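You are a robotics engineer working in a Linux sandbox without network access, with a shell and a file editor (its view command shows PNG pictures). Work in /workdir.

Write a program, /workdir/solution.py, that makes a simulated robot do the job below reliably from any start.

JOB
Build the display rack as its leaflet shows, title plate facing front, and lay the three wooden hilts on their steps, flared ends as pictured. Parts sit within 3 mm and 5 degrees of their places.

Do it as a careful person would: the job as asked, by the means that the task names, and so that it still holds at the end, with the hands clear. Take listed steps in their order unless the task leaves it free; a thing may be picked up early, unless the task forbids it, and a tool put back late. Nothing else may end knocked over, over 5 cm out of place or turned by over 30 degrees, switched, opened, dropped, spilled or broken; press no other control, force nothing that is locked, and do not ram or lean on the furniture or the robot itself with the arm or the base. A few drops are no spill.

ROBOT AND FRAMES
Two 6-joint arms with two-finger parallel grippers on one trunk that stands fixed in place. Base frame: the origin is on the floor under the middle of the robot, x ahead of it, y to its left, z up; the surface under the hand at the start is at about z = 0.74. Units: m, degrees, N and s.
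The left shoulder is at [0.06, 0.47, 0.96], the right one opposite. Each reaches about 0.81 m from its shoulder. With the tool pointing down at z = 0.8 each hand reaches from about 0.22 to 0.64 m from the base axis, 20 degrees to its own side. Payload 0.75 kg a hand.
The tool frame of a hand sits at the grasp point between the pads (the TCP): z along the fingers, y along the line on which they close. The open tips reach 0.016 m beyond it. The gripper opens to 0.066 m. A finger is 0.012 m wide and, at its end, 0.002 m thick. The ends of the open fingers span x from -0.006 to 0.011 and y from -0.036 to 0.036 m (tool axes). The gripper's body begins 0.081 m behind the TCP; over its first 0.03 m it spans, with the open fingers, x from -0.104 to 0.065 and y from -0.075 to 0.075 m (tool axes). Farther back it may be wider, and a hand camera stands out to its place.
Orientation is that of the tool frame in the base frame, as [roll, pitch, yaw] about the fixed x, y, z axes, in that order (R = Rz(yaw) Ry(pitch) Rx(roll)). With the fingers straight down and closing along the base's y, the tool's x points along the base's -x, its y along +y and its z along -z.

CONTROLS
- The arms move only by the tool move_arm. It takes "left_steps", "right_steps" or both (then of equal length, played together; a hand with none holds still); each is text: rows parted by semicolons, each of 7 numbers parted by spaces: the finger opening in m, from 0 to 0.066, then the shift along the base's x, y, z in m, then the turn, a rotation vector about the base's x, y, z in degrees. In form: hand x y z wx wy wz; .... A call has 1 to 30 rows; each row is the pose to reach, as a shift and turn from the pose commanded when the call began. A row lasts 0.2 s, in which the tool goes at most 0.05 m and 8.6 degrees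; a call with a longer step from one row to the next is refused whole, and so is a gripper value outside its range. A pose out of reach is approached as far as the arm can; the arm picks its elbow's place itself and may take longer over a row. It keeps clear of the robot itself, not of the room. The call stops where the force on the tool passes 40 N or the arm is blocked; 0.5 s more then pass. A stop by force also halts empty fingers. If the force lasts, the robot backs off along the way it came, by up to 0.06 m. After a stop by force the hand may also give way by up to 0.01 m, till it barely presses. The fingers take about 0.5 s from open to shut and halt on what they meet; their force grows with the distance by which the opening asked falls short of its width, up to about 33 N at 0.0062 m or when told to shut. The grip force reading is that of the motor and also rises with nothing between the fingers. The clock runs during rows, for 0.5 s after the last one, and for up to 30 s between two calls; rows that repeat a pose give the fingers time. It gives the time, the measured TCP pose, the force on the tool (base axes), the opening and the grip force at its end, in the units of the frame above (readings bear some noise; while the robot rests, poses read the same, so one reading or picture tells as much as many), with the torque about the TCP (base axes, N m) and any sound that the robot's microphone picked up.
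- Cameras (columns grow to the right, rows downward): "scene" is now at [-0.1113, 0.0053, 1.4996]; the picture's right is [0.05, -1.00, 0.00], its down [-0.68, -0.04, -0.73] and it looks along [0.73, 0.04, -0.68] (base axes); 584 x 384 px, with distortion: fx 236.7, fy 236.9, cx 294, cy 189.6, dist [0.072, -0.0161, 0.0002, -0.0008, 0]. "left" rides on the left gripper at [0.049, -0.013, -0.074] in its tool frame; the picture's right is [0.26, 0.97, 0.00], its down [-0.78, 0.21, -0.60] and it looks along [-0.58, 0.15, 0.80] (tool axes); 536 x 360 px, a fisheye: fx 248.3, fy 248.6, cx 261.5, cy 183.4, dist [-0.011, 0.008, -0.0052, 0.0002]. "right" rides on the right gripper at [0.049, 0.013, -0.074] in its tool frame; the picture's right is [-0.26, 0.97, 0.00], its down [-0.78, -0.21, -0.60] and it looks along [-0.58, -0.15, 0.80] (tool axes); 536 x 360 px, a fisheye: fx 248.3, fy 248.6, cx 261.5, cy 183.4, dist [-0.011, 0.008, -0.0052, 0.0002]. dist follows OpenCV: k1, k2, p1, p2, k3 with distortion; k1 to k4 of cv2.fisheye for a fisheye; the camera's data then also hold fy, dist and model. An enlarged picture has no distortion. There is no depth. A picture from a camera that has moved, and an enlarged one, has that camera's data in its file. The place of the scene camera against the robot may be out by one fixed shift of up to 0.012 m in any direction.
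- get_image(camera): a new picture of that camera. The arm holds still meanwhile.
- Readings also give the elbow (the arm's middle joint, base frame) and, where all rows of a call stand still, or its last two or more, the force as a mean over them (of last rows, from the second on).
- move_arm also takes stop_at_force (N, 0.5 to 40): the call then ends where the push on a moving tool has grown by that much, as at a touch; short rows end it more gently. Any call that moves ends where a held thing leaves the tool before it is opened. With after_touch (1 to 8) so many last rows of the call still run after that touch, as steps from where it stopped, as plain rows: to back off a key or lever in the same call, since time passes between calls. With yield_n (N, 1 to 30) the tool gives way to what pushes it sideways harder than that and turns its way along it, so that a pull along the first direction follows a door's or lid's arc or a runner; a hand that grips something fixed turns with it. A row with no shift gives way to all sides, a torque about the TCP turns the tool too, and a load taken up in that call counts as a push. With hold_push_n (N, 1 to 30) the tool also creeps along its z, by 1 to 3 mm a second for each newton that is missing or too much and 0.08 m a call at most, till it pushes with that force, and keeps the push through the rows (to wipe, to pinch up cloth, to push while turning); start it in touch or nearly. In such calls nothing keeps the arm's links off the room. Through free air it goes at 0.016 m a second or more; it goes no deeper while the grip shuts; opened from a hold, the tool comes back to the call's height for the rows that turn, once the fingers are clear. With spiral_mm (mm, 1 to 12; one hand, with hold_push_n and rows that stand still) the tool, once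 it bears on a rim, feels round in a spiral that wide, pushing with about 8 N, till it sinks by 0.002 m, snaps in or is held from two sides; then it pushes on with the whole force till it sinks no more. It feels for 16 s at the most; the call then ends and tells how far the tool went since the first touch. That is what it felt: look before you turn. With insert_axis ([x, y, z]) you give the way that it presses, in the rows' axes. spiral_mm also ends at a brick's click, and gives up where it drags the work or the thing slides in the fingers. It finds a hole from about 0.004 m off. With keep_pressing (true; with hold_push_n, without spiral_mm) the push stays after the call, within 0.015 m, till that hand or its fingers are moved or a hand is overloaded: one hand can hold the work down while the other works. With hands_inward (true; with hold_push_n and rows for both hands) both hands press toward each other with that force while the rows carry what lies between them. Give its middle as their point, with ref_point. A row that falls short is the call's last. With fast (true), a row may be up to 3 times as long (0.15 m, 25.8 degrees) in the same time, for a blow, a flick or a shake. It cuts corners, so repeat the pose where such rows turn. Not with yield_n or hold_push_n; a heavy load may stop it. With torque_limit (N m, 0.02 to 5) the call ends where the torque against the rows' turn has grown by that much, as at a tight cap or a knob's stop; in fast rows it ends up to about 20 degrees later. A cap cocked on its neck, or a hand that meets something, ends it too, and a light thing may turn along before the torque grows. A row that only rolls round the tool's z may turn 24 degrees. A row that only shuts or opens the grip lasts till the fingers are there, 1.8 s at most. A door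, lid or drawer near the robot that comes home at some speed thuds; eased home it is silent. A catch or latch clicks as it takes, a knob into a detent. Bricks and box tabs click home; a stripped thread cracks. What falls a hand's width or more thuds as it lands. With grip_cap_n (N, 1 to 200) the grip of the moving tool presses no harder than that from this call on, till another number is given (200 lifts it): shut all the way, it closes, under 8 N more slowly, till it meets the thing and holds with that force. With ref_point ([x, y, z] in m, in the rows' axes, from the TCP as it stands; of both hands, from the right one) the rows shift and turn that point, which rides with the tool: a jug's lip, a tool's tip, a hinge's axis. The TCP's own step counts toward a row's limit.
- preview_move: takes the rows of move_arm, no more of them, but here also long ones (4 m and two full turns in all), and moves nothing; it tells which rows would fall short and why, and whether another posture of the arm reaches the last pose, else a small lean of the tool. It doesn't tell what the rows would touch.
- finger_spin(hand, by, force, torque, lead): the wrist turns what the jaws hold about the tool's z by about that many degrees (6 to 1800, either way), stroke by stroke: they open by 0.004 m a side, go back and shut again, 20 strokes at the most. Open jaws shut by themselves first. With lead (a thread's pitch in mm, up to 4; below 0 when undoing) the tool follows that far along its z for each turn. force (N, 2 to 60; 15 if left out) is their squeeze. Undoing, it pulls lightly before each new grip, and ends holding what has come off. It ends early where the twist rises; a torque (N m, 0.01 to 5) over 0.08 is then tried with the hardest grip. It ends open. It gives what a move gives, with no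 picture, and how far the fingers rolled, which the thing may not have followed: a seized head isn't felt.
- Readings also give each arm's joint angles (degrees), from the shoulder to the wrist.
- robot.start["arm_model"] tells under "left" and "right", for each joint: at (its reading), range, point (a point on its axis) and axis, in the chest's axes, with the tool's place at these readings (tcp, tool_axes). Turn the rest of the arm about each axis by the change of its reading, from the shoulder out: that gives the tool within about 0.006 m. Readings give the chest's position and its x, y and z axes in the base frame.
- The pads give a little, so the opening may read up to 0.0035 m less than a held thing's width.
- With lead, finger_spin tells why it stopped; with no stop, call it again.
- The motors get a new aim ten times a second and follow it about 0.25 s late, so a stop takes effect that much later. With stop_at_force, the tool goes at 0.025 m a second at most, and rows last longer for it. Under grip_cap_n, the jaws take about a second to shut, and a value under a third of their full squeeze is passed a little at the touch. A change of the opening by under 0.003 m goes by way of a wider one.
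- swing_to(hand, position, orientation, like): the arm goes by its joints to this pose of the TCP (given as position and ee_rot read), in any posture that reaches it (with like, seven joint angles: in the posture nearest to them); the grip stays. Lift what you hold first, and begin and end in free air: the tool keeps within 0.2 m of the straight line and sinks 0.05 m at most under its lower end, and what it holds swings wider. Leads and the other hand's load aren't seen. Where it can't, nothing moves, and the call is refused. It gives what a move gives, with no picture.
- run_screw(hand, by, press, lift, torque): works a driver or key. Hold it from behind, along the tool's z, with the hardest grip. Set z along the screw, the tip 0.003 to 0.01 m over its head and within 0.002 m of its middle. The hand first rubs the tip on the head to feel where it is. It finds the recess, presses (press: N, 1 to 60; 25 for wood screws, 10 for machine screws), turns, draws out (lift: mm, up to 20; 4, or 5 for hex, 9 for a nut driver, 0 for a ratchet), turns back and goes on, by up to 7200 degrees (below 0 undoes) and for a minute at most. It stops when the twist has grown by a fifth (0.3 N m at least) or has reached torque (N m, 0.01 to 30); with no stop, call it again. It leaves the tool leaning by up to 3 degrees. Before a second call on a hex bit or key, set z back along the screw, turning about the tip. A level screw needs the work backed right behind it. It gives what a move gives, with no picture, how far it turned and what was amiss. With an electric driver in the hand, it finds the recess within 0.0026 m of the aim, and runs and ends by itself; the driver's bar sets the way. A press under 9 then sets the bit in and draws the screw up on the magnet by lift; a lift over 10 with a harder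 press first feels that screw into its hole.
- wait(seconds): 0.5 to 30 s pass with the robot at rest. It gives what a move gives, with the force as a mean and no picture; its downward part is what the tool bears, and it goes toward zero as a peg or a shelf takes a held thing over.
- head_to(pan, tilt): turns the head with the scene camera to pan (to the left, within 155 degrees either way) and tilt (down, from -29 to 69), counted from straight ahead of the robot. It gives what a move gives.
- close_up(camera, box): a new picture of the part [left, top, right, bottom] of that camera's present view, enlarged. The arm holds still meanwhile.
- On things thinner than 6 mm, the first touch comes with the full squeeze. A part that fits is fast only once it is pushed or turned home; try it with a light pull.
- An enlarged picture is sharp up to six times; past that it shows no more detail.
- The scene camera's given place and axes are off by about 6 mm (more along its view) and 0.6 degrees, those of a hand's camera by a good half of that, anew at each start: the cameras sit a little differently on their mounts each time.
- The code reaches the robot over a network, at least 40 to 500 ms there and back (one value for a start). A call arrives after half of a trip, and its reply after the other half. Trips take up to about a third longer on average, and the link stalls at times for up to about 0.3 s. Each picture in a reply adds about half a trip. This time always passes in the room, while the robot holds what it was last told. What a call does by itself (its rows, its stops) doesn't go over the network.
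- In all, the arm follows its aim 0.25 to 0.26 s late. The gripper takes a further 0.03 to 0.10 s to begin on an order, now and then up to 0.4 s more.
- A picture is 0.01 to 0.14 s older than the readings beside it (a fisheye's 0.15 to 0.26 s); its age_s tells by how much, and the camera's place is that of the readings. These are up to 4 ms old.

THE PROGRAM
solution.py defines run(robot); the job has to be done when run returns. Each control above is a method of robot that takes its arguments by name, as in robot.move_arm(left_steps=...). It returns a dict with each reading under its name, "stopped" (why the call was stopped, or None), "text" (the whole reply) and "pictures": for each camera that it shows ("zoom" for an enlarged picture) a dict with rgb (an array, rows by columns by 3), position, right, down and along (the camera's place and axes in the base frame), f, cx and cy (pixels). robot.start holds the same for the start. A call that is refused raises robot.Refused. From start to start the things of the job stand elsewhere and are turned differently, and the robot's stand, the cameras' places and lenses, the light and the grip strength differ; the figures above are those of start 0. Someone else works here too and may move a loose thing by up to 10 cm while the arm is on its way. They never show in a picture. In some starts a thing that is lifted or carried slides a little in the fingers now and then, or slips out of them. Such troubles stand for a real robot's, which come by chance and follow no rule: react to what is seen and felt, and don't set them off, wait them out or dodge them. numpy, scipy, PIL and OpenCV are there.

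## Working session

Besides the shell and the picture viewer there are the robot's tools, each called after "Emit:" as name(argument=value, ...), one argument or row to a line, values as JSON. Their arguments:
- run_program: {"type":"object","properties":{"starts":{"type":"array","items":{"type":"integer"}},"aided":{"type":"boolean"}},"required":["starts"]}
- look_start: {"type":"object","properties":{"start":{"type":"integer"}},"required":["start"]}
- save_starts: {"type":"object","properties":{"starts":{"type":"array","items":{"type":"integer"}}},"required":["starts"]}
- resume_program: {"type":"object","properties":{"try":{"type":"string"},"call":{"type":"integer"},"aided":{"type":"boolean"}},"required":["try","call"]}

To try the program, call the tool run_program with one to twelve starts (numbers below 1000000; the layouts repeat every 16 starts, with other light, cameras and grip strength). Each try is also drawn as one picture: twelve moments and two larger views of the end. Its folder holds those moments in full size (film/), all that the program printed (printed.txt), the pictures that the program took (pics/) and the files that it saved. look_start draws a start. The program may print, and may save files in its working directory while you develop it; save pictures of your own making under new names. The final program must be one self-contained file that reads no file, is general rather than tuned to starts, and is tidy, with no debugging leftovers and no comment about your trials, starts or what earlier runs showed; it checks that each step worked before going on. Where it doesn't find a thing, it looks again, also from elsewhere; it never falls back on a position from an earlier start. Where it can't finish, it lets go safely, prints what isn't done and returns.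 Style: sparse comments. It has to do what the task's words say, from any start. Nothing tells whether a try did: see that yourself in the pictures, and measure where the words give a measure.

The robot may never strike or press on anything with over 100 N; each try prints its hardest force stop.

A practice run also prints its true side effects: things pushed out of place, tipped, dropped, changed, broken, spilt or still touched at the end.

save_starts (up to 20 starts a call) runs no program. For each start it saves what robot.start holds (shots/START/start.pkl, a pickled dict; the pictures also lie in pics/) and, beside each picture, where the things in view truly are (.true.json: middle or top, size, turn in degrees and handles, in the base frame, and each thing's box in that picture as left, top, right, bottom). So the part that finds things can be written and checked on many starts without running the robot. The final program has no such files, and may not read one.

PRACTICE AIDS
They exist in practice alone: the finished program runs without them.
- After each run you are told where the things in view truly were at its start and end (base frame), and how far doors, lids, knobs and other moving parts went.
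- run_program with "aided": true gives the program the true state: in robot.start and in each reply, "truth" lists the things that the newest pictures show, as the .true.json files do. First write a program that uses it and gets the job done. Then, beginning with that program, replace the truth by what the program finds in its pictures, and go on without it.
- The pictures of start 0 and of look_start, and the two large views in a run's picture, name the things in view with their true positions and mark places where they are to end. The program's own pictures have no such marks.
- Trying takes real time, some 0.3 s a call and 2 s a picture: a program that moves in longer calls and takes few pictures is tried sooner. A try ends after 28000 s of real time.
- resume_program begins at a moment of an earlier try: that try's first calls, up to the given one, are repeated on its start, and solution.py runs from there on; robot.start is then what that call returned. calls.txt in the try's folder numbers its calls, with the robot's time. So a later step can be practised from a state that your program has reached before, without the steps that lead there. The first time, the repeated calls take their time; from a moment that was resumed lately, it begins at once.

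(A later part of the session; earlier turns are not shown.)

```bash
cd /workdir; sed -n '/===== rail/,$p' runs/022_start48/trace.txt | sed 's/  */ /g; s/\[ /[/g; s/plan \[[^]]*\] //; s/\[ *-*1[23]\.[0-9]* -*[67][09]\.[0-9]* 1[89]\.[0-9]*\] //g' | cut -c1-190 | head -72
```

```text
===== rail 88
-- state 88 rail t=176
 look 91 r q0.81/184 cam [-0.8 5.4 9.6] | rail m0.87 0.87/92 [0.5 0.8 -0.9 0.1 -1. 0.1]
 look 93 r q0.66/158 cam [0.7 0.6 0.8] | rail m0.64 0.64/103 [0. 0. 0.2 -0. 0.2 -0. ]
 close_on 93 right rail tilt 31 az 58 camz -0.4 at [-28. 0. 0.] w 24 centre [150.8 -364.4 6. ]
 closed 97 width 22.9 off [0.61 -0.09 0.56 0.09 -0.14 -0.22]
 look 100 r q0.76/192 cam [1.2 0.7 1.9] | rail m0.80 0.80/94 [-0. 1.5 0.7 -1.2 0.2 -0.8]
-- state 100 rail t=201
 set_in 100 rail right tilt 28 az 93 camz -0.4 [36. 53. 53. 26. 59. -67.]
 look 103 r q0.67/342 0.82/795 cam [-0.7 0.6 2.6] | rail m0.81 0.80/94 0.81/167 [-0.2 0.1 0.7 0.6 0.3 -0.2] | host 0.83/245 [14.2 -69.8 19.1] roll -0.2 | host 0.80/265 roll 0.3
 look 107 r q0.68/274 0.84/784 cam [0.1 0.3 1.4] | rail m0.82 0.78/96 0.85/172 [-0.1 0.1 -0.1 0.5 -0.1 0.2] | host 0.86/244 [14.4 -69.6 18.8] roll 0.0 | host 0.80/260 roll 0.4
 inch 108 h 4.5->5.4 aim [0.8 0. -0. ] err [-0.9 -0. -0.5] rot [0.1 0.4 0. ] F [-10. -4. 1.]
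 inch 109 h 2.0->1.8 aim [0.2 0. -0. ] err [0.1 0. 0.5] rot [0.1 0.4 -0. ] F [-8. -4. 0.]
 PUSH 110 h -4.0->-2.9 aim [0. 0. -0.] err [0.3 -0. -0.2] rot [-0.2 0.1 0.1] F [-10. -5. 1.]
 PUSH 111 h -6.5->-3.3 aim [0. 0. -0.] err [0.7 -0. -0.6] rot [-0.3 0.1 0.1] F [-11. -8. 2.]
 STIR 112 h -5.7 err [1.1 -0. -1.1] F [10. 5. -5.]
 PUSH 113 h -9.0->-7.1 aim [-0. 0. -0.] err [0.3 -0.1 -2.1] rot [-0.2 0.2 -0.1] F [10. 4. -4.]
 PUSH 114 h -12.0->-9.5 aim [-0. 0. -0.] err [0. -0.1 -1.9] rot [-0.1 -0.1 -0.1] F [8. 3. -2.]
 look 116 r q0.70/273 0.83/756 cam [-0.8 0.2 0.2] | rail m0.85 0.84/91 0.85/152 [0.5 0.2 0.3 -0.3 -1. 0.4] | host 0.87/237 [14.5 -69.4 19.3] roll -2.5 | host 0.80/260 roll 0.4
 slide 117 h 122.7->124.8 aim [0.1 -0.1 -1.5] err [-0.5 -0.1 -1.7] rot [1.6 -0.3 0.3] F [-8. -6. 0.]
 slide 118 h 112.8->113.0 aim [-0.2 -0.1 -1.6] err [-0.4 -0. -0.6] rot [1.4 -0.4 0.4] F [-10. -6. 0.]
 slide 119 h 101.0->100.8 aim [-0.3 -0. -1.2] err [-0.4 -0. -0.3] rot [1.4 -0.4 0.4] F [-10. -7. 1.]
 look 121 r q0.73/246 0.81/759 cam [0.2 1.5 1.3] | rail m0.78 0.82/73 0.75/163 [-0.1 -0.1 -0.1 -0.1 0. -0.1] | host 0.89/240 [14. -69.3 19.9] roll -2.5 | host 0.79/270 roll 0.4
 slide 122 h 87.4->89.8 aim [0.3 -0.1 -1.4] err [0. 0. 0.] rot [1.2 -0.2 0.5] F [-11. -8. -1.]
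 slide 123 h 77.8->77.7 aim [0.3 -0. -0.9] err [-0.3 0. 0.1] rot [1.1 -0.1 0.5] F [-10. -8. -0.]
 slide 124 h 65.7->64.9 aim [0.1 -0. -0.6] err [-0.2 -0. -0.3] rot [1.2 -0.2 0.5] F [-10. -8. 0.]
 look 126 r q0.70/231 0.82/767 cam [0.4 0.9 1.5] | rail m0.76 0.68/64 0.79/177 [-0.4 0. 0.4 0.1 -0.1 0. ] | host 0.87/263 [13.8 -69.2 20.3] roll -2.3 | host 0.80/274 roll 0.4
 slide 127 h 51.5->52.2 aim [0.1 -0. -0.7] err [-0.5 -0. -0. ] rot [1. -0. 0.4] F [-10. -7. 0.]
 slide 128 h 40.2->39.7 aim [-0.1 -0. -0.4] err [-0.2 -0. -0.1] rot [1. -0. 0.3] F [-11. -8. 0.]
 slide 129 h 27.7->28.3 aim [-0.1 -0. -0.3] err [-0.1 -0. -0.2] rot [0.8 -0.1 0.4] F [-12. -8. -0.]
 look 131 r q0.58/241 0.80/775 cam [0.9 0.7 1.4] | rail m0.73 0.65/56 0.76/182 [-0.6 0.4 0.8 0.1 -0.3 0.3] | host 0.81/286 [13.9 -69.2 20.4] roll -2.2 | host 0.79/273 roll 0.5
 slide 132 h 16.0->16.5 aim [-0.4 0. 0.2] err [-0.6 0. 0.2] rot [1.2 -0.1 0.6] F [-11. -9. -0.]
 look 134 r q0.60/240 0.80/772 cam [-0.1 0.4 0.5] | rail m0.73 0.63/52 0.76/179 [0.2 0.1 -0.1 -0. -0.1 0.1] | host 0.81/307 [13.6 -69.2 20.3] roll -2.2 | host 0.78/275 roll 0.4
 home 134 True [-0.86 -1.19 0.98 1.05 -0.22 0.68] w 22.9
 look 139 r q0.77/410 0.80/862 cam [0.7 0.5 0.4] | rail m0.78 0.85/56 0.76/270 [-0.7 -1.2 -1.9 -0.4 -0.9 -0.8] | host 0.88/375 roll -0.1 | host 0.77/306 roll 0.5
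 result [0.29 0.11 -0.39 1.85 -0.63 -0.1 ] merit 0.78
-- state 139 rail t=247
 look 141 r q0.73/414 cam [-0.7 1.2 0.7] | rail m0.85 0.85/93 [-1.1 0. -1.1 -0.1 0.6 0.1]
 look 143 r q0.70/416 cam [0.6 0.2 0. ] | rail m0.77 0.77/106 [1. -0.1 -0.3 0.2 -0.1 0.2]
 close_on 143 right rail tilt 29 az 89 camz -0.4 at [-104. 0. 0.] w 24 centre [60.2 -67.6 64.1]
 closed 147 width 23.3 off [0.84 0.67 0.45 -0.02 0.03 0.18]
 look 148 r q0.72/321 cam [0.2 -0.2 0.5] | rail m0.70 0.70/100 [0.2 0.3 0. -0.5 -0.2 -0.7]
-- state 148 rail t=259
 set_in 148 rail right tilt 30 az 92 camz -0.4 [36. 51. 58. 28. 55. -69.]
 look 152 r q0.72/328 0.83/789 cam [-0.1 0.1 0.5] | rail m0.76 0.72/100 0.79/177 [-0.1 -0.1 1. 0.1 -0.5 -0.1] | host 0.90/259 roll 0.1 | host 0.79/261 roll 0.4
 inch 153 h 4.5->4.4 aim [-0.1 0. 0.6] err [0.1 0. 0.1] rot [0.5 0.5 0. ] F [-9. -5. 0.]
 inch 154 h 2.0->1.7 aim [-0.1 0. 0.7] err [-0.3 -0. -0.1] rot [0.5 0.5 0. ] F [-9. -6. 0.]
 PUSH 155 h -4.2->-3.1 aim [-0.2 0. 0.6] err [-0.2 -0. -0.1] rot [0.5 0.4 -0.1] F [-10. -6. 2.]
 PUSH 156 h -6.7->-5.2 aim [-0.2 0. 0.6] err [-0.1 -0. -0.5] rot [0.4 0.4 -0.1] F [-10. -7. 1.]
 PUSH 157 h -9.2->-8.2 aim [-0.2 0. 0.6] err [0. -0. -0.3] rot [0.4 0.4 -0.1] F [-9. -6. 1.]
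 PUSH 158 h -12.2->-10.6 aim [-0.2 0. 0.6] err [-0.1 -0. -0.3] rot [0.4 0.4 -0.1] F [-10. -8. 2.]
 look 160 r q0.72/305 0.84/770 cam [-0.3 0.2 0.2] | rail m0.76 0.69/97 0.80/169 [-0.1 -0.2 -0.5 -0. 0.3 -0.1] | host 0.90/263 roll 0.2 | host 0.79/252 roll 0.2
 slide 161 h 195.4->195.2 aim [0.1 -0. -0.4] err [-0.4 -0. -0.3] rot [0. 0.4 -0.2] F [-10. -7. 0.]
 slide 162 h 183.2->183.0 aim [-0.1 -0. -0.3] err [-0.2 0. -0.1] rot [-0. 0.4 -0.2] F [-10. -7. 1.]
 slide 163 h 171.0->169.9 aim [-0.1 -0. -0.1] err [-0.4 0. -0. ] rot [-0.1 0.4 -0.1] F [-9. -8. 2.]
 look 165 r q0.65/280 0.82/795 cam [-0.2 0.5 0.5] | rail m0.70 0.62/87 0.74/210 [0.2 0.2 0.6 0.2 -0.4 0.2] | host 0.88/294 roll 0.0 | host 0.81/270 roll 0.4
 slide 166 h 163.0->165.7 aim [-0. 0. -0.] err [1.1 -0. 0.6] rot [-0.5 0.6 -0. ] F [-12. -10. 2.]
 look 168 r q0.59/287 0.83/796 cam [0. -0.2 -0.1] | rail m0.72 0.64/86 0.75/214 [-0.1 0.2 0.5 -0. -0.2 0.1] | host 0.79/309 [13.3 -69.5 20.2] roll -2.3 | host 0.82/270 roll -0.0
 slide 169 h 162.5->165.5 aim [0.1 0. -0. ] err [0.7 0. 0. ] rot [-0.5 0.6 -0.1] F [-14. -13. 3.]
 look 171 r q0.58/309 0.83/794 cam [0.1 -0. -0.2] | rail m0.72 0.64/87 0.75/218 [0.1 0.2 0.4 0.2 -0.3 0.1] | host 0.82/307 [13.2 -69.3 20.5] roll -2.7 | host 0.82/270 roll 0.5
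 slide 172 h 162.7->163.1 aim [0.3 0. -0.1] err [0.8 0. -0.1] rot [-0.2 0.7 0. ] F [-12. -12. 2.]
 look 174 r q0.55/298 0.83/803 cam [0.5 0.2 0.1] | rail m0.73 0.65/87 0.76/219 [-0.2 -0. 0.3 -0.3 -0.1 -0. ] | host 0.79/308 [13.2 -69.3 20.9] roll -2.5 | host 0.82/267 [13.4 70.8 20.4] roll
 slide 175 h 162.5->162.6 aim [0.2 0. -0. ] err [0.4 0. -0.2] rot [-0.2 0.4 -0.1] F [-13. -13. 2.]
 look 177 r q0.56/299 0.83/800 cam [0.1 0.3 0.1] | rail m0.73 0.66/87 0.76/215 [-0.1 0.1 0.2 -0.1 -0. 0. ] | host 0.79/311 [13.3 -69.2 21. ] roll -2.3 | host 0.82/266 [13.4 70.9 20.6] roll -
 home 177 True [0.59 -0.14 -0.51 -0.24 0.22 -0.06] w 23.3
 look 182 r q0.76/417 0.83/812 cam [0.9 0.2 0. ] | rail m0.77 0.83/77 0.74/237 [-0.4 0.9 -0.5 -0.6 -0.2 -0.1] | host 0.87/366 [13.2 -69.5 20.1] roll 0.1 | host 0.81/298 [13.4 70.8 20.1] roll
 result [-0.01 1.6 -0.58 -0.03 -0.38 0.04] merit 0.77
-- state 182 rail t=296
 look 185 l q0.75/731 cam [0.8 1.3 0.2] | rail m0.65 0.65/64 [-0.1 0. 0.8 0.6 5.4 0.3]
 look 187 l q0.72/758 cam [-0.6 1.2 0.3] | rail m0.52 0.52/75 [0.1 0. 0.6 0.5 0.4 0.2]
 close_on 187 left rail tilt 6 az -97 camz -0.9 at [104. 0. 0.] w 24 centre [59.4 1.9 67. ]
 closed 191 width 23.5 off [0.72 0.81 -1.81 0.08 -0.11 0.02]
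```

```bash
cd /workdir; ls; ls src exp tmp; wc -l src/*.py exp/debug.py
```

```text
build.py
bun.py
bundle.py
calib.pkl
cams.pkl
dev.py
errfit.py
errmodel.py
exp
explib.py
fitgeo.py
geo.json
mk.py
mont.py
pics
plot.py
py
rect0.py
runs
shots
solution.py
src
start0
tmp
exp:
common.py
debug.py
e1.py
e2.py
e3.py
e4.py
e5.py
e6.py

src:
a_geom.py
b_vision.py
c_kin.py
d_parts.py
e_arm.py
f_kinds.py
g_find.py
h_plan.py
i_job.py

tmp:
a.png
b.png
c.png
cal.py
debug_before_e.py
e.py
ed.py
fg.py
fl.py
fl2.py
g.py
h1.py
inch.pkl
jr.py
jr2.py
jr3.py
lay.py
m1.py
m2.py
mk_before_e.py
o1.txt
o2.txt
o_005_start0_006_left.png
o_005_start0_007_zoom.png
o_005_start0_008_zoom.png
o_005_start0_014_left.png
o_005_start0_015_zoom.png
o_005_start0_016_zoom.png
o_005_start0_023_left.png
o_005_start0_024_zoom.png
o_005_start0_031_left.png
o_005_start0_032_zoom.png
o_005_start0_033_zoom.png
o_005_start0_040_left.png
o_005_start0_041_zoom.png
o_005_start0_048_left.png
o_005_start0_049_zoom.png
o_005_start0_050_zoom.png
o_006_start0_003_scene.png
o_006_start0_004_zoom.png
o_006_start0_005_zoom.png
o_006_start0_006_zoom.png
o_006_start0_007_zoom.png
o_006_start0_008_zoom.png
o_006_start0_011_left.png
o_006_start0_012_zoom.png
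o_006_start0_014_left.png
o_006_start0_015_zoom.png
o_006_start0_018_left.png
o_006_start0_019_zoom.png
o_006_start0_021_left.png
o_006_start0_022_zoom.png
o_006_start0_025_left.png
o_006_start0_026_zoom.png
o_006_start0_031_left.png
o_006_start0_037_left.png
o_006_start0_043_left.png
o_006_start0_049_left.png
o_006_start0_051_left.png
o_006_start0_052_zoom.png
o_006_start0_056_left.png
o_006_start0_057_zoom.png
o_006_start0_059_left.png
o_006_start0_060_zoom.png
o_006_start0_063_left.png
o_006_start0_064_zoom.png
o_006_start0_067_left.png
o_006_start0_068_zoom.png
o_006_start0_073_left.png
o_006_start0_079_left.png
o_006_start0_085_left.png
o_006_start0_091_left.png
o_006_start0_095_left.png
o_006_start0_096_zoom.png
o_006_start0_098_left.png
o_006_start0_099_zoom.png
o_006_start0_102_left.png
o_006_start0_103_zoom.png
o_006_start0_107_left.png
o_006_start0_108_zoom.png
o_006_start0_112_right.png
o_006_start0_113_zoom.png
o_006_start0_116_right.png
o_006_start0_117_zoom.png
o_006_start0_119_right.png
o_006_start0_120_zoom.png
o_006_start0_122_right.png
o_006_start0_123_zoom.png
o_006_start0_126_right.png
o_006_start0_127_zoom.png
o_006_start0_132_right.png
o_006_start0_138_right.png
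o_006_start0_143_right.png
o_006_start0_149_right.png
o_006_start0_151_right.png
o_006_start0_152_zoom.png
o_006_start0_155_right.png
o_006_start0_156_zoom.png
o_006_start0_158_right.png
o_006_start0_159_zoom.png
o_006_start0_161_right.png
o_006_start0_162_zoom.png
o_006_start0_165_right.png
o_006_start0_166_zoom.png
o_006_start0_171_right.png
o_006_start0_177_right.png
o_006_start0_182_right.png
o_006_start0_188_right.png
o_006_start0_190_right.png
o_006_start0_191_zoom.png
o_006_start0_193_right.png
o_006_start0_194_zoom.png
o_006_start0_197_right.png
o_006_start0_198_zoom.png
o_006_start0_200_right.png
o_006_start0_201_zoom.png
o_006_start20_003_scene.png
o_006_start20_004_zoom.png
o_006_start20_005_zoom.png
o_006_start20_006_zoom.png
o_006_start20_007_zoom.png
o_006_start20_008_zoom.png
o_006_start20_012_left.png
o_006_start20_013_zoom.png
o_006_start20_017_left.png
o_006_start20_019_zoom.png
o_006_start20_023_left.png
o_006_start20_024_zoom.png
o_006_start20_026_left.png
o_006_start20_027_zoom.png
o_006_start20_030_left.png
o_006_start20_031_zoom.png
o_006_start20_037_left.png
o_006_start20_043_left.png
o_006_start20_048_left.png
o_006_start20_054_left.png
o_006_start20_057_left.png
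o_006_start20_058_zoom.png
o_006_start20_060_left.png
o_006_start20_061_zoom.png
o_006_start20_064_left.png
o_006_start20_065_zoom.png
o_006_start20_068_left.png
o_006_start20_069_zoom.png
o_006_start20_071_left.png
o_006_start20_072_zoom.png
o_006_start20_078_left.png
o_006_start20_084_left.png
o_006_start20_089_left.png
o_006_start20_095_left.png
o_006_start20_098_left.png
o_006_start20_099_zoom.png
o_006_start20_101_left.png
o_006_start20_102_zoom.png
o_006_start20_104_left.png
o_006_start20_105_zoom.png
o_006_start20_108_left.png
o_006_start20_109_zoom.png
o_006_start20_113_right.png
o_006_start20_114_zoom.png
o_006_start20_117_right.png
o_006_start20_118_zoom.png
o_006_start20_120_right.png
o_006_start20_121_zoom.png
o_006_start20_123_right.png
o_006_start20_124_zoom.png
o_006_start20_127_right.png
o_006_start20_128_zoom.png
o_006_start20_133_right.png
o_006_start20_139_right.png
o_006_start20_144_right.png
o_006_start20_150_right.png
o_006_start20_152_right.png
o_006_start20_153_zoom.png
o_006_start20_157_right.png
o_006_start20_158_zoom.png
o_006_start20_160_right.png
o_006_start20_161_zoom.png
o_006_start20_164_right.png
o_006_start20_165_zoom.png
o_006_start20_167_right.png
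o_006_start20_168_zoom.png
o_006_start20_173_right.png
o_006_start20_179_right.png
o_006_start20_184_right.png
o_006_start20_190_right.png
o_006_start20_192_right.png
o_006_start20_193_zoom.png
o_006_start20_195_right.png
o_006_start20_196_zoom.png
o_006_start20_199_right.png
o_006_start20_200_zoom.png
o_006_start20_202_right.png
o_006_start20_203_zoom.png
pic.py
s0.txt
s1.txt
s2.py
s3.py
sim.py
sim_before_e.py
smoke
src_before_e
t1.py
t2.py
v.py
   297 src/a_geom.py
   291 src/b_vision.py
    74 src/c_kin.py
   135 src/d_parts.py
   306 src/e_arm.py
   110 src/f_kinds.py
   239 src/g_find.py
   297 src/h_plan.py
   439 src/i_job.py
   134 exp/debug.py
  2322 total
```

```bash
cd /workdir; cat src/i_job.py
```

```text
# ---------------------------------------------------------------- the job

SNUG, SLID = spread([1.2, 0.4, 1.2], [1.0, 3, 1.0]), spread([6, 0.6, 6], [2, 13, 2])


class Job:
    def __init__(self, robot):
        self.robot, self.bench = robot, Bench(robot)
        self.arms = {side: Arm(robot, side) for side in SIDES}
        self.goals = leaflet(self.bench.kinds, self.bench.plinth)

    # -- getting about

    def obstacles(self, arm):
        other = self.arms[-arm.side]
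        things = [t for t in self.bench.things + [self.bench.room] if t is not arm.held]
        return Obstacles(solids_of([(t.world, t.shape) for t in things] + other.body(other.q)))

    def go(self, arm, T, opening=None):
        q = arm.solve(T, margin=0.0)
        if q is None:
            raise Trouble("the %s arm doesn't reach that far" % arm.name)
        arm.follow(arm.route(q, self.obstacles(arm), opening), opening=opening)

    def park(self, arm):
        if np.abs(arm.q - arm.rest).max() > 0.2:
            arm.follow(arm.route(arm.rest, self.obstacles(arm)))

    def move_by(self, arm, *shifts, **options):
        """Takes the first of these shifts that the arm can make."""
        for shift in shifts:
            T = shifted(arm.tool.world, shift)
            if arm.line(T) is not None:
                return arm.glide(T, **options)

    def stand_off(self, arm, T, opening):
        """A pose behind a grasp from which the hand can look before it is near anything."""
        obstacles, poses = self.obstacles(arm), [backed(T, mm) for mm in (BACK_OFF, 60, 80, 100, 30)]
        poses = [P for P in poses if arm.line(P, T) is not None] or [T]
        return max(poses, key=lambda P: obstacles.clearance(arm.hand(P, opening), 15 * MM))

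    def withdraw(self, arm):
        back = -arm.tool.world[:3, 2]
        self.move_by(arm, back * BACK_OFF * MM, back * 25 * MM, 30 * MM * EZ, touching=True)

    # -- seeing

    def silhouette(self, *arms):
        return [Frame(T, shape=shape, grow=2 * MM) for arm in arms
                for T, shape in arm.hand(arm.tool.world, arm.width) + arm.limbs(arm.q)]

    def look(self, arm, parts=(), goal=None):
        """Fits the camera and the parts within their priors. At a goal the head looks too, and the hosts may stir."""
        bench, views, free = self.bench, [], list(parts)
        things, blockers = bench.things, bench.things + [bench.room]
        fixed = [t for t in things if t not in parts]
        if goal:
            views.append(bench.close_up(goal.focus, self.silhouette(*self.arms.values())))
            free += [bench.head] + [host.expect(host.play) for host in goal.hosts]
        view = arm.picture()
        view.bystanders = arm.fingers + self.silhouette(self.arms[-arm.side])
        doubt, located = arm.doubt, False
        for arm.doubt in (doubt, 9 * doubt):
            arm.predict()
            fit = Fit([view], fixed, blockers, [arm.camera])
            if np.sqrt(np.diag(arm.expected)[:3].max()) > 1.5 * MM:
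                fit.search()
            quality, count = fit.refine().quality()
            located = quality > 0.45
            if located or count < 150:
                break
        if not located:
            arm.doubt = doubt
            arm.predict()
        views = [view] + views
        for part in parts:
            Fit(views, [part], blockers, [part]).search(3, 800)
        fit = Fit(views, things, blockers, [arm.camera] + free if located else free).refine()
        if located:
            arm.learn()
        for view in views:
            bench.balance([view])
        for part in parts:
            part.rate(fit)
        return fit

    def look_at_held(self, arm, goal=None):
        part = arm.held
        start, found = part.T, []
        for sigma in (SNUG, SLID):
            part.expect(carried(sigma, inv(arm.tool.T @ pose(TIP * MM)) @ start), start)
            if found:
                part.rate(Fit(views, [part], self.bench.things + [self.bench.room], [part]).search(4, 3000).refine())
            else:
                views = self.look(arm, [part], goal).views
            found.append((part.merit - 0.05 * len(found), part.T))
            if part.merit > 0.62:
                break
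        part.merit, part.T = max(found, key=lambda f: f[0])

    def survey(self, kinds, **options):
        for arm in self.arms.values():
            self.park(arm)
        views = self.bench.photograph(self.silhouette(*self.arms.values()))
        self.bench.hunt(kinds, views, **options)
        return views

    def get_bearings(self):
        for arm in self.arms.values():
            arm.follow([arm.rest])
        base = self.bench.find_kit()
        for arm in self.arms.values():
            arm.base = base
            arm.place(arm.q)
        self.survey(self.bench.kinds)
        for arm in self.arms.values():
            for x, y, yaw, tilt in ((-0.12, 0.2, 0, 5), (-0.06, 0.26, 80, 20), (-0.1, 0.13, -80, -20)):
                T = pose([x, y * arm.side, 0.2], rot(EZ, yaw * arm.side) @ rot(EY, -tilt) @ DOWN)
                if arm.solve(T) is not None:
                    self.go(arm, T)
                    view = self.look(arm).views[0]
                    if arm.mount_quality < 0.85:
                        arm.calibrate(view)
            self.park(arm)

    def search(self, kind):
        """Looks for a part: from the head, then from above with the hands."""
        bench = self.bench
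        views = self.survey([kind])
        if not bench.loose(kind):
            bench.hunt([kind], views, thorough=True, enough=0.55)
        spots = sorted(grid((-0.26, -0.5), (0.24, 0.52), 0.17), key=lambda p: np.linalg.norm(p[:2] - kind.last_seen[:2]))
        for spot in spots:
            if bench.loose(kind):
                return
            for arm in sorted(self.arms.values(), key=lambda a: -a.side * spot[1]):
                T = self.vantage(arm, spot)
                if T is not None:
                    self.park(self.arms[-arm.side])
                    self.go(arm, T, WIDEST)
                    bench.hunt([kind], self.look(arm).views, spot[:2] + [[-0.11], [0.11]], thorough=True, enough=0.55)
                    break
        if not bench.loose(kind):
            raise Trouble("no %s is to be found" % kind.name)

    def vantage(self, arm, spot, distance=0.25):
        """A pose of the tool from which the camera looks down on the spot."""
        options, obstacles = [], self.obstacles(arm)
        for yaw, lean in itertools.product(range(0, 360, 30), (-40, -20, 0, 20)):
            R = rot(EZ, yaw) @ rot(EX, 180 + lean)
            T = pose(spot, R) @ pose(-distance * unit([0, -0.25, 1])) @ arm.tool.T
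            options.append((0.3 * strain(arm, T) + ((lean + 14) / 25) ** 2, T))

        def exact(low, T, _):
            return (low if obstacles.clearance(arm.body(arm.solve(T, margin=0.02), WIDEST)) > 25 * MM else NEVER), T

        return cheapest(options, exact)[1]

    def sight(self, arm, part):
        """Whether a loose part still lies as it did. If not, the view is searched for it."""
        bench, before = self.bench, part.world
        part.loosen(spread(2.5, 3))
        views = self.look(arm, [part]).views
        if part.merit < 0.6:
            bench.parts.remove(part)
            again = bench.examine(part.kind, before, views, TUMBLED)
            count = len(bench.parts)
            bench.hunt([part.kind], views, part.centre[:2] + [[-0.12], [0.12]], thorough=True,
                       enough=max(0.5, part.merit + 0.04, again.merit + 0.02))
            if any(np.linalg.norm(p.centre - part.centre) < part.kind.radius for p in bench.parts[count:]):
                return False
            if again.merit > part.merit + 0.03:
                part.T, part.merit = again.T, again.merit
            if part.merit < 0.45 or not bench.missing(part.kind):
                bench.refuted.append(part)
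                return False
            bench.parts.append(part)
        distance, turn = gap(before @ pose(part.kind.centre), part.world @ pose(part.kind.centre))
        return distance < 8 * MM and turn < 10

    # -- taking and giving

    def close_on(self, arm, part, grasp):
        for back in (9, 3, 0):
            arm.glide(backed(part.world @ grasp.T, back), rest=back == 0)
        T = part.world @ grasp.T
        arm.grip(0)
        if not EMPTY < arm.width or abs(arm.width - grasp.width + 1) > 5:
            part.misses.append(T)
            arm.grip(grasp.opening)
            self.withdraw(arm)
            raise Trouble("the %s wasn't caught" % part.name)
        between_fingers = inv(arm.tool.world) @ T
        part.parent, part.T = arm.camera, arm.tool.T @ pose(between_fingers[:3, 3] * [1, 0, 1]) @ inv(grasp.T)
        arm.held = part

    def pick(self, arm, part, grasp, lift):
        self.park(self.arms[-arm.side])
        part.kind.last_seen = part.centre
        self.go(arm, self.stand_off(arm, part.world @ grasp.T, grasp.opening), grasp.opening)
        if not self.sight(arm, part):
            return
        arm.glide(backed(part.world @ grasp.T, 20))
        self.look(arm, [part.loosen(spread(1, 1))])
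        self.close_on(arm, part, grasp)
        if lift:
            self.move_by(arm, 22 * MM * EZ, 12 * MM * EZ, speed=0.25, touching=True)
            self.move_by(arm, 50 * MM * EZ, 25 * MM * EZ)
        self.look_at_held(arm)

    def let_go(self, arm, by=10):
        part, arm.held = arm.held, None
        if part.parent is arm.camera:
            part.attach(None)
        arm.relax()
        arm.grip(min(arm.width + by, WIDEST))
        self.withdraw(arm)

    def hand_over(self, giver, X, grasp):
        taker, part = self.arms[-giver.side], giver.held
        self.park(taker)
        self.go(giver, giver.tool_for(X))
        self.look_at_held(giver)
        self.go(taker, self.stand_off(taker, part.world @ grasp.T, grasp.opening), grasp.opening)
        for back in (20, None):
            self.look(taker, [part.loosen(spread(1.5, 1))])
            if back:
                taker.glide(backed(part.world @ grasp.T, back))
        self.close_on(taker, part, grasp)
        self.let_go(giver, 14)
        self.park(giver)
        self.look_at_held(taker)

    def put_down(self, arm, goal):
        """Lays what the hand holds on a free spot, turned much as it is needed, to be found and taken anew."""
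        part, kind, obstacles = arm.held, arm.held.kind, self.obstacles(arm)
        shoulder, options = apply(arm.base, arm.chain.shoulder), []
        for down, yaw in itertools.product(kind.downs[:2], range(0, 360, 30)):
            down = min((part.world[:3, :3] @ S[:3, :3] @ unit(down) for S in kind.turns), key=lambda d: d[2])
            R = align(down, -EZ) @ part.world[:3, :3]
            rest = kind.resting(rot(EZ, yaw + np.degrees(np.arctan2(R[0, 1], R[1, 1]))) @ R)
            turn = min(gap(rest @ S, goal.world)[1] for S in kind.turns) / 30 + between(down, -EZ) / 60
            for spot in grid((-0.17, -0.43), (0.3, 0.41), 0.04):
                X = shifted(rest, spot + 3 * MM * EZ)
                far = (np.linalg.norm((spot - shoulder)[:2]) - 0.44) / 0.08
                if abs(far) < 3 and obstacles.clearance([(shifted(X, 7 * MM * EZ), kind.shape)], 5 * MM, 4 * MM) > 4 * MM:
                    options.append((turn + far ** 2 + strain(arm, arm.tool_for(X)) + strain(arm, arm.tool_for(shifted(X, 0.05 * EZ))), X))

        def exact(cost, X, _):
            body = arm.hand(arm.tool_for(X), arm.width + 10) + [(shifted(X, 7 * MM * EZ), part.shape)]
            return cost + 3 * tight(obstacles, body), X

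        X = cheapest(options, exact, most=300)[1]
        if X is not None:
            self.go(arm, arm.tool_for(shifted(X, 0.05 * EZ)))
            arm.glide(arm.tool_for(shifted(X, -3 * MM * EZ)), 0.25, touching=True)
        self.let_go(arm)
        self.bench.parts.remove(part)
        part.kind.last_seen = part.centre

    # -- setting in

    def slant(self, arm, goal):
        """A sideways drift for the approach that keeps the big joints turning one way and the part clear."""
        q, obstacles = arm.solve(arm.tool_for(goal.before(0)), margin=0.0), self.obstacles(arm)
        if q is None:
            raise Trouble("the %s arm doesn't reach the place" % arm.name)
        rates = np.linalg.inv(arm.motion(q, apply(goal.before(0), goal.nose)))[:3, :3]

        def worth(u):
            margin = np.abs(rates @ (goal.way - u)) / np.linalg.norm(np.cross(rates, goal.way), axis=1)
            X = goal.before(14, 14 * MM * u)
            room = obstacles.clearance([(X, goal.kind.shape)] + arm.hand(arm.tool_for(X), arm.width), 5 * MM)
            return min(margin.min(), 0.2) + 0.08 * room / MM

        return max((0.22 * rot(goal.way, a) @ EX for a in range(0, 360, 30)), key=worth)

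    def enter(self, arm, goal):
        """Brings the nose into the hole, stirring it where it bears on the rim."""
        part, way = arm.held, goal.way
        across = unit(np.cross(way, np.cross(EX, way)))
        u = self.slant(arm, goal) * goal.leaves
        for attempt in range(9):
            aim = rot(way, 137.5 * attempt) @ across * 0.75 * np.sqrt(max(attempt - 1, 0))

            def stop(mm):
                return goal.before(mm, (aim + u * max(mm - 1, 0)) * MM)

            def lag():
                return (due - apply(part.world, goal.nose)) @ way / MM

            arm.glide(arm.tool_for(stop(goal.lead_in)), touching=True)
            arm.glide(arm.tool_for(stop(7.5)), 0.15, rest=1, touching=not goal.leaves)
            self.look_at_held(arm, goal)
            if part.merit < 0.35:
                raise Trouble("the %s can't be seen in the fingers" % part.name)
            nose = apply(part.world, goal.nose)
            if gap(part.world, stop(7.5))[1] > goal.skew:
                continue
            for stage in ([4.5], [2]):
                targets = [apply(stop(mm), goal.nose) for mm in stage]
                due = arm.inch(nose, targets if goal.leaves else [nose + way * (way @ (targets[0] - nose))], way)
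                nose = due + 0.55 * (apply(part.world, goal.nose) - due)
            if np.linalg.norm(np.cross(nose - targets[0], way)) > goal.catch:
                continue
            aside = (nose - targets[0]) * (not goal.leaves)
            for stage in goal.probes:
                nose = due = arm.inch(nose, [apply(stop(mm), goal.nose) + aside for mm in stage], way)
                if lag() > goal.give:
                    ring = [rot(way, 60 * k) @ across * goal.catch * min(0.5 + k / 12, 1) for k in range(13)] + [0.0]
                    arm.stir([goal.before(0, r) @ inv(goal.before(0)) for r in ring])
                if lag() > goal.give:
                    break
            else:
                return
        raise Trouble("the %s doesn't go in" % part.name)

    def press_home(self, arm, goal):
        for push in (4, 6, 8):
            self.move_by(arm, goal.way * (goal.error(arm.held.world)[0] + push) * MM, speed=0.1, touching=True)
            arm.relax()
            self.look_at_held(arm, goal)
            if goal.error(arm.held.world)[0] < 1.5:
                return True
        return False

    def slide_home(self, arm, goal):
        """Keeps the fingers on the line through the windows. Where the rail binds, it eases off and tries higher."""
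        part, way, binds = arm.held, goal.way, 0
        for stride in range(40):
            short = goal.error(part.world)[0]
            if stride % 3 == 0 or short < 8:
                self.look_at_held(arm, goal)
                short = goal.error(part.world)[0]
            if abs(short) < goal.tolerance:
                return True
            local = apply(inv(part.world), apply(arm.tool.world, TIP * MM)) * EX
            held, line = apply(part.world, local), apply(goal.world, local) - way * short * MM
            step = way * np.clip(short, -12, min(12, 0.8 * abs(short) + 1)) * MM
            target = held + 0.6 * (line + EZ * (0, 2, -1, 3.5)[binds % 4] * MM - held)
            due = arm.inch(held, [target + step * s for s in (0.5, 1)], way)
            lag = (due - apply(part.world, local)) @ unit(step)
            if lag > 4 * MM:
                binds += 1
                arm.inch(due, [due - unit(step) * (lag + 3 * MM)], way)
                if binds > 7:
                    break
        raise Trouble("the rail binds")

    def set_in(self, arm, goal):
        part = arm.held
        if not goal.engaged(part):
            self.go(arm, arm.tool_for(goal.before(35)) if arm.solve(arm.tool_for(goal.before(35))) is not None
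                    else arm.tool_for(goal.before(20)))
            self.look_at_held(arm, goal)
        for _ in range(3):
            if goal.error(part.world)[0] > goal.depth - 3:
                self.enter(arm, goal)
            if (self.press_home if goal.firm else self.slide_home)(arm, goal):
                break
            arm.glide(arm.tool_for(goal.before(8)), touching=True)
        else:
            raise Trouble("the %s jams" % part.name)
        self.let_go(arm)
        self.look(arm, [part.loosen(spread(1.2, 1.5))], goal)

    # -- the steps

    def advance(self, goal):
        """Does what comes next for this goal."""
        bench = self.bench
        arm = next((a for a in self.arms.values() if a.held), None)
        if arm is None:
            arm, part, grasp = Planner(bench, self.arms, goal).fetch(bench.loose(goal.kind))
            return self.pick(arm, part, grasp, lift=not goal.engaged(part))
        part = arm.held
        if not goal.engaged(part):
            grasp = Grasp(inv(part.world) @ arm.tool.world, arm.width + 1)
            planner = Planner(bench, self.arms, goal)
            plan = planner.onward(arm, grasp, 1)[1]
            plan = planner.onward(arm, grasp, 2)[1] if plan is None else plan
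            if plan is None:
                return self.put_down(arm, goal)
            if isinstance(plan, tuple):
                return self.hand_over(arm, *plan)
            part.T = part.T @ inv(plan)
        self.park(self.arms[-arm.side])
        self.set_in(arm, goal)
        if part.merit < 0.4:
            bench.parts.remove(part)
        elif goal.met(part):
            goal.book(part)

    def recover(self, goal, give_up):
        for arm in self.arms.values():
            if arm.held and arm.width < EMPTY:
                arm.held.kind.last_seen = arm.held.centre
                self.bench.parts.remove(arm.held)
                arm.held = None
                arm.grip(30)
            if arm.held and give_up and goal.engaged(arm.held):
                self.let_go(arm)
            if arm.held and give_up:
                self.put_down(arm, goal)

    def achieve(self, goal):
        troubles = 0
        for _ in range(25):
            try:
                if not self.bench.loose(goal.kind):
                    self.search(goal.kind)
                self.advance(goal.stage(self.bench.loose(goal.kind)))
                if goal.part:
                    return
            except Trouble as trouble:
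                print("%s: %s" % (goal.name, trouble))
                troubles += 1
                if troubles > 6:
                    break
                self.recover(goal, troubles % 2 == 0)
        raise Trouble("the %s isn't in place" % goal.name)

    def work(self):
        self.get_bearings()
        for goal in self.goals:
            self.achieve(goal)
        for arm in self.arms.values():
            self.park(arm)


def run(robot):
    job = Job(robot)
    try:
        job.work()
        print("The rack is built.")
    except Trouble as trouble:
        print("Stopped, since %s. Not done: %s." % (trouble, ", ".join(g.name for g in job.goals if g.part is None)))
```

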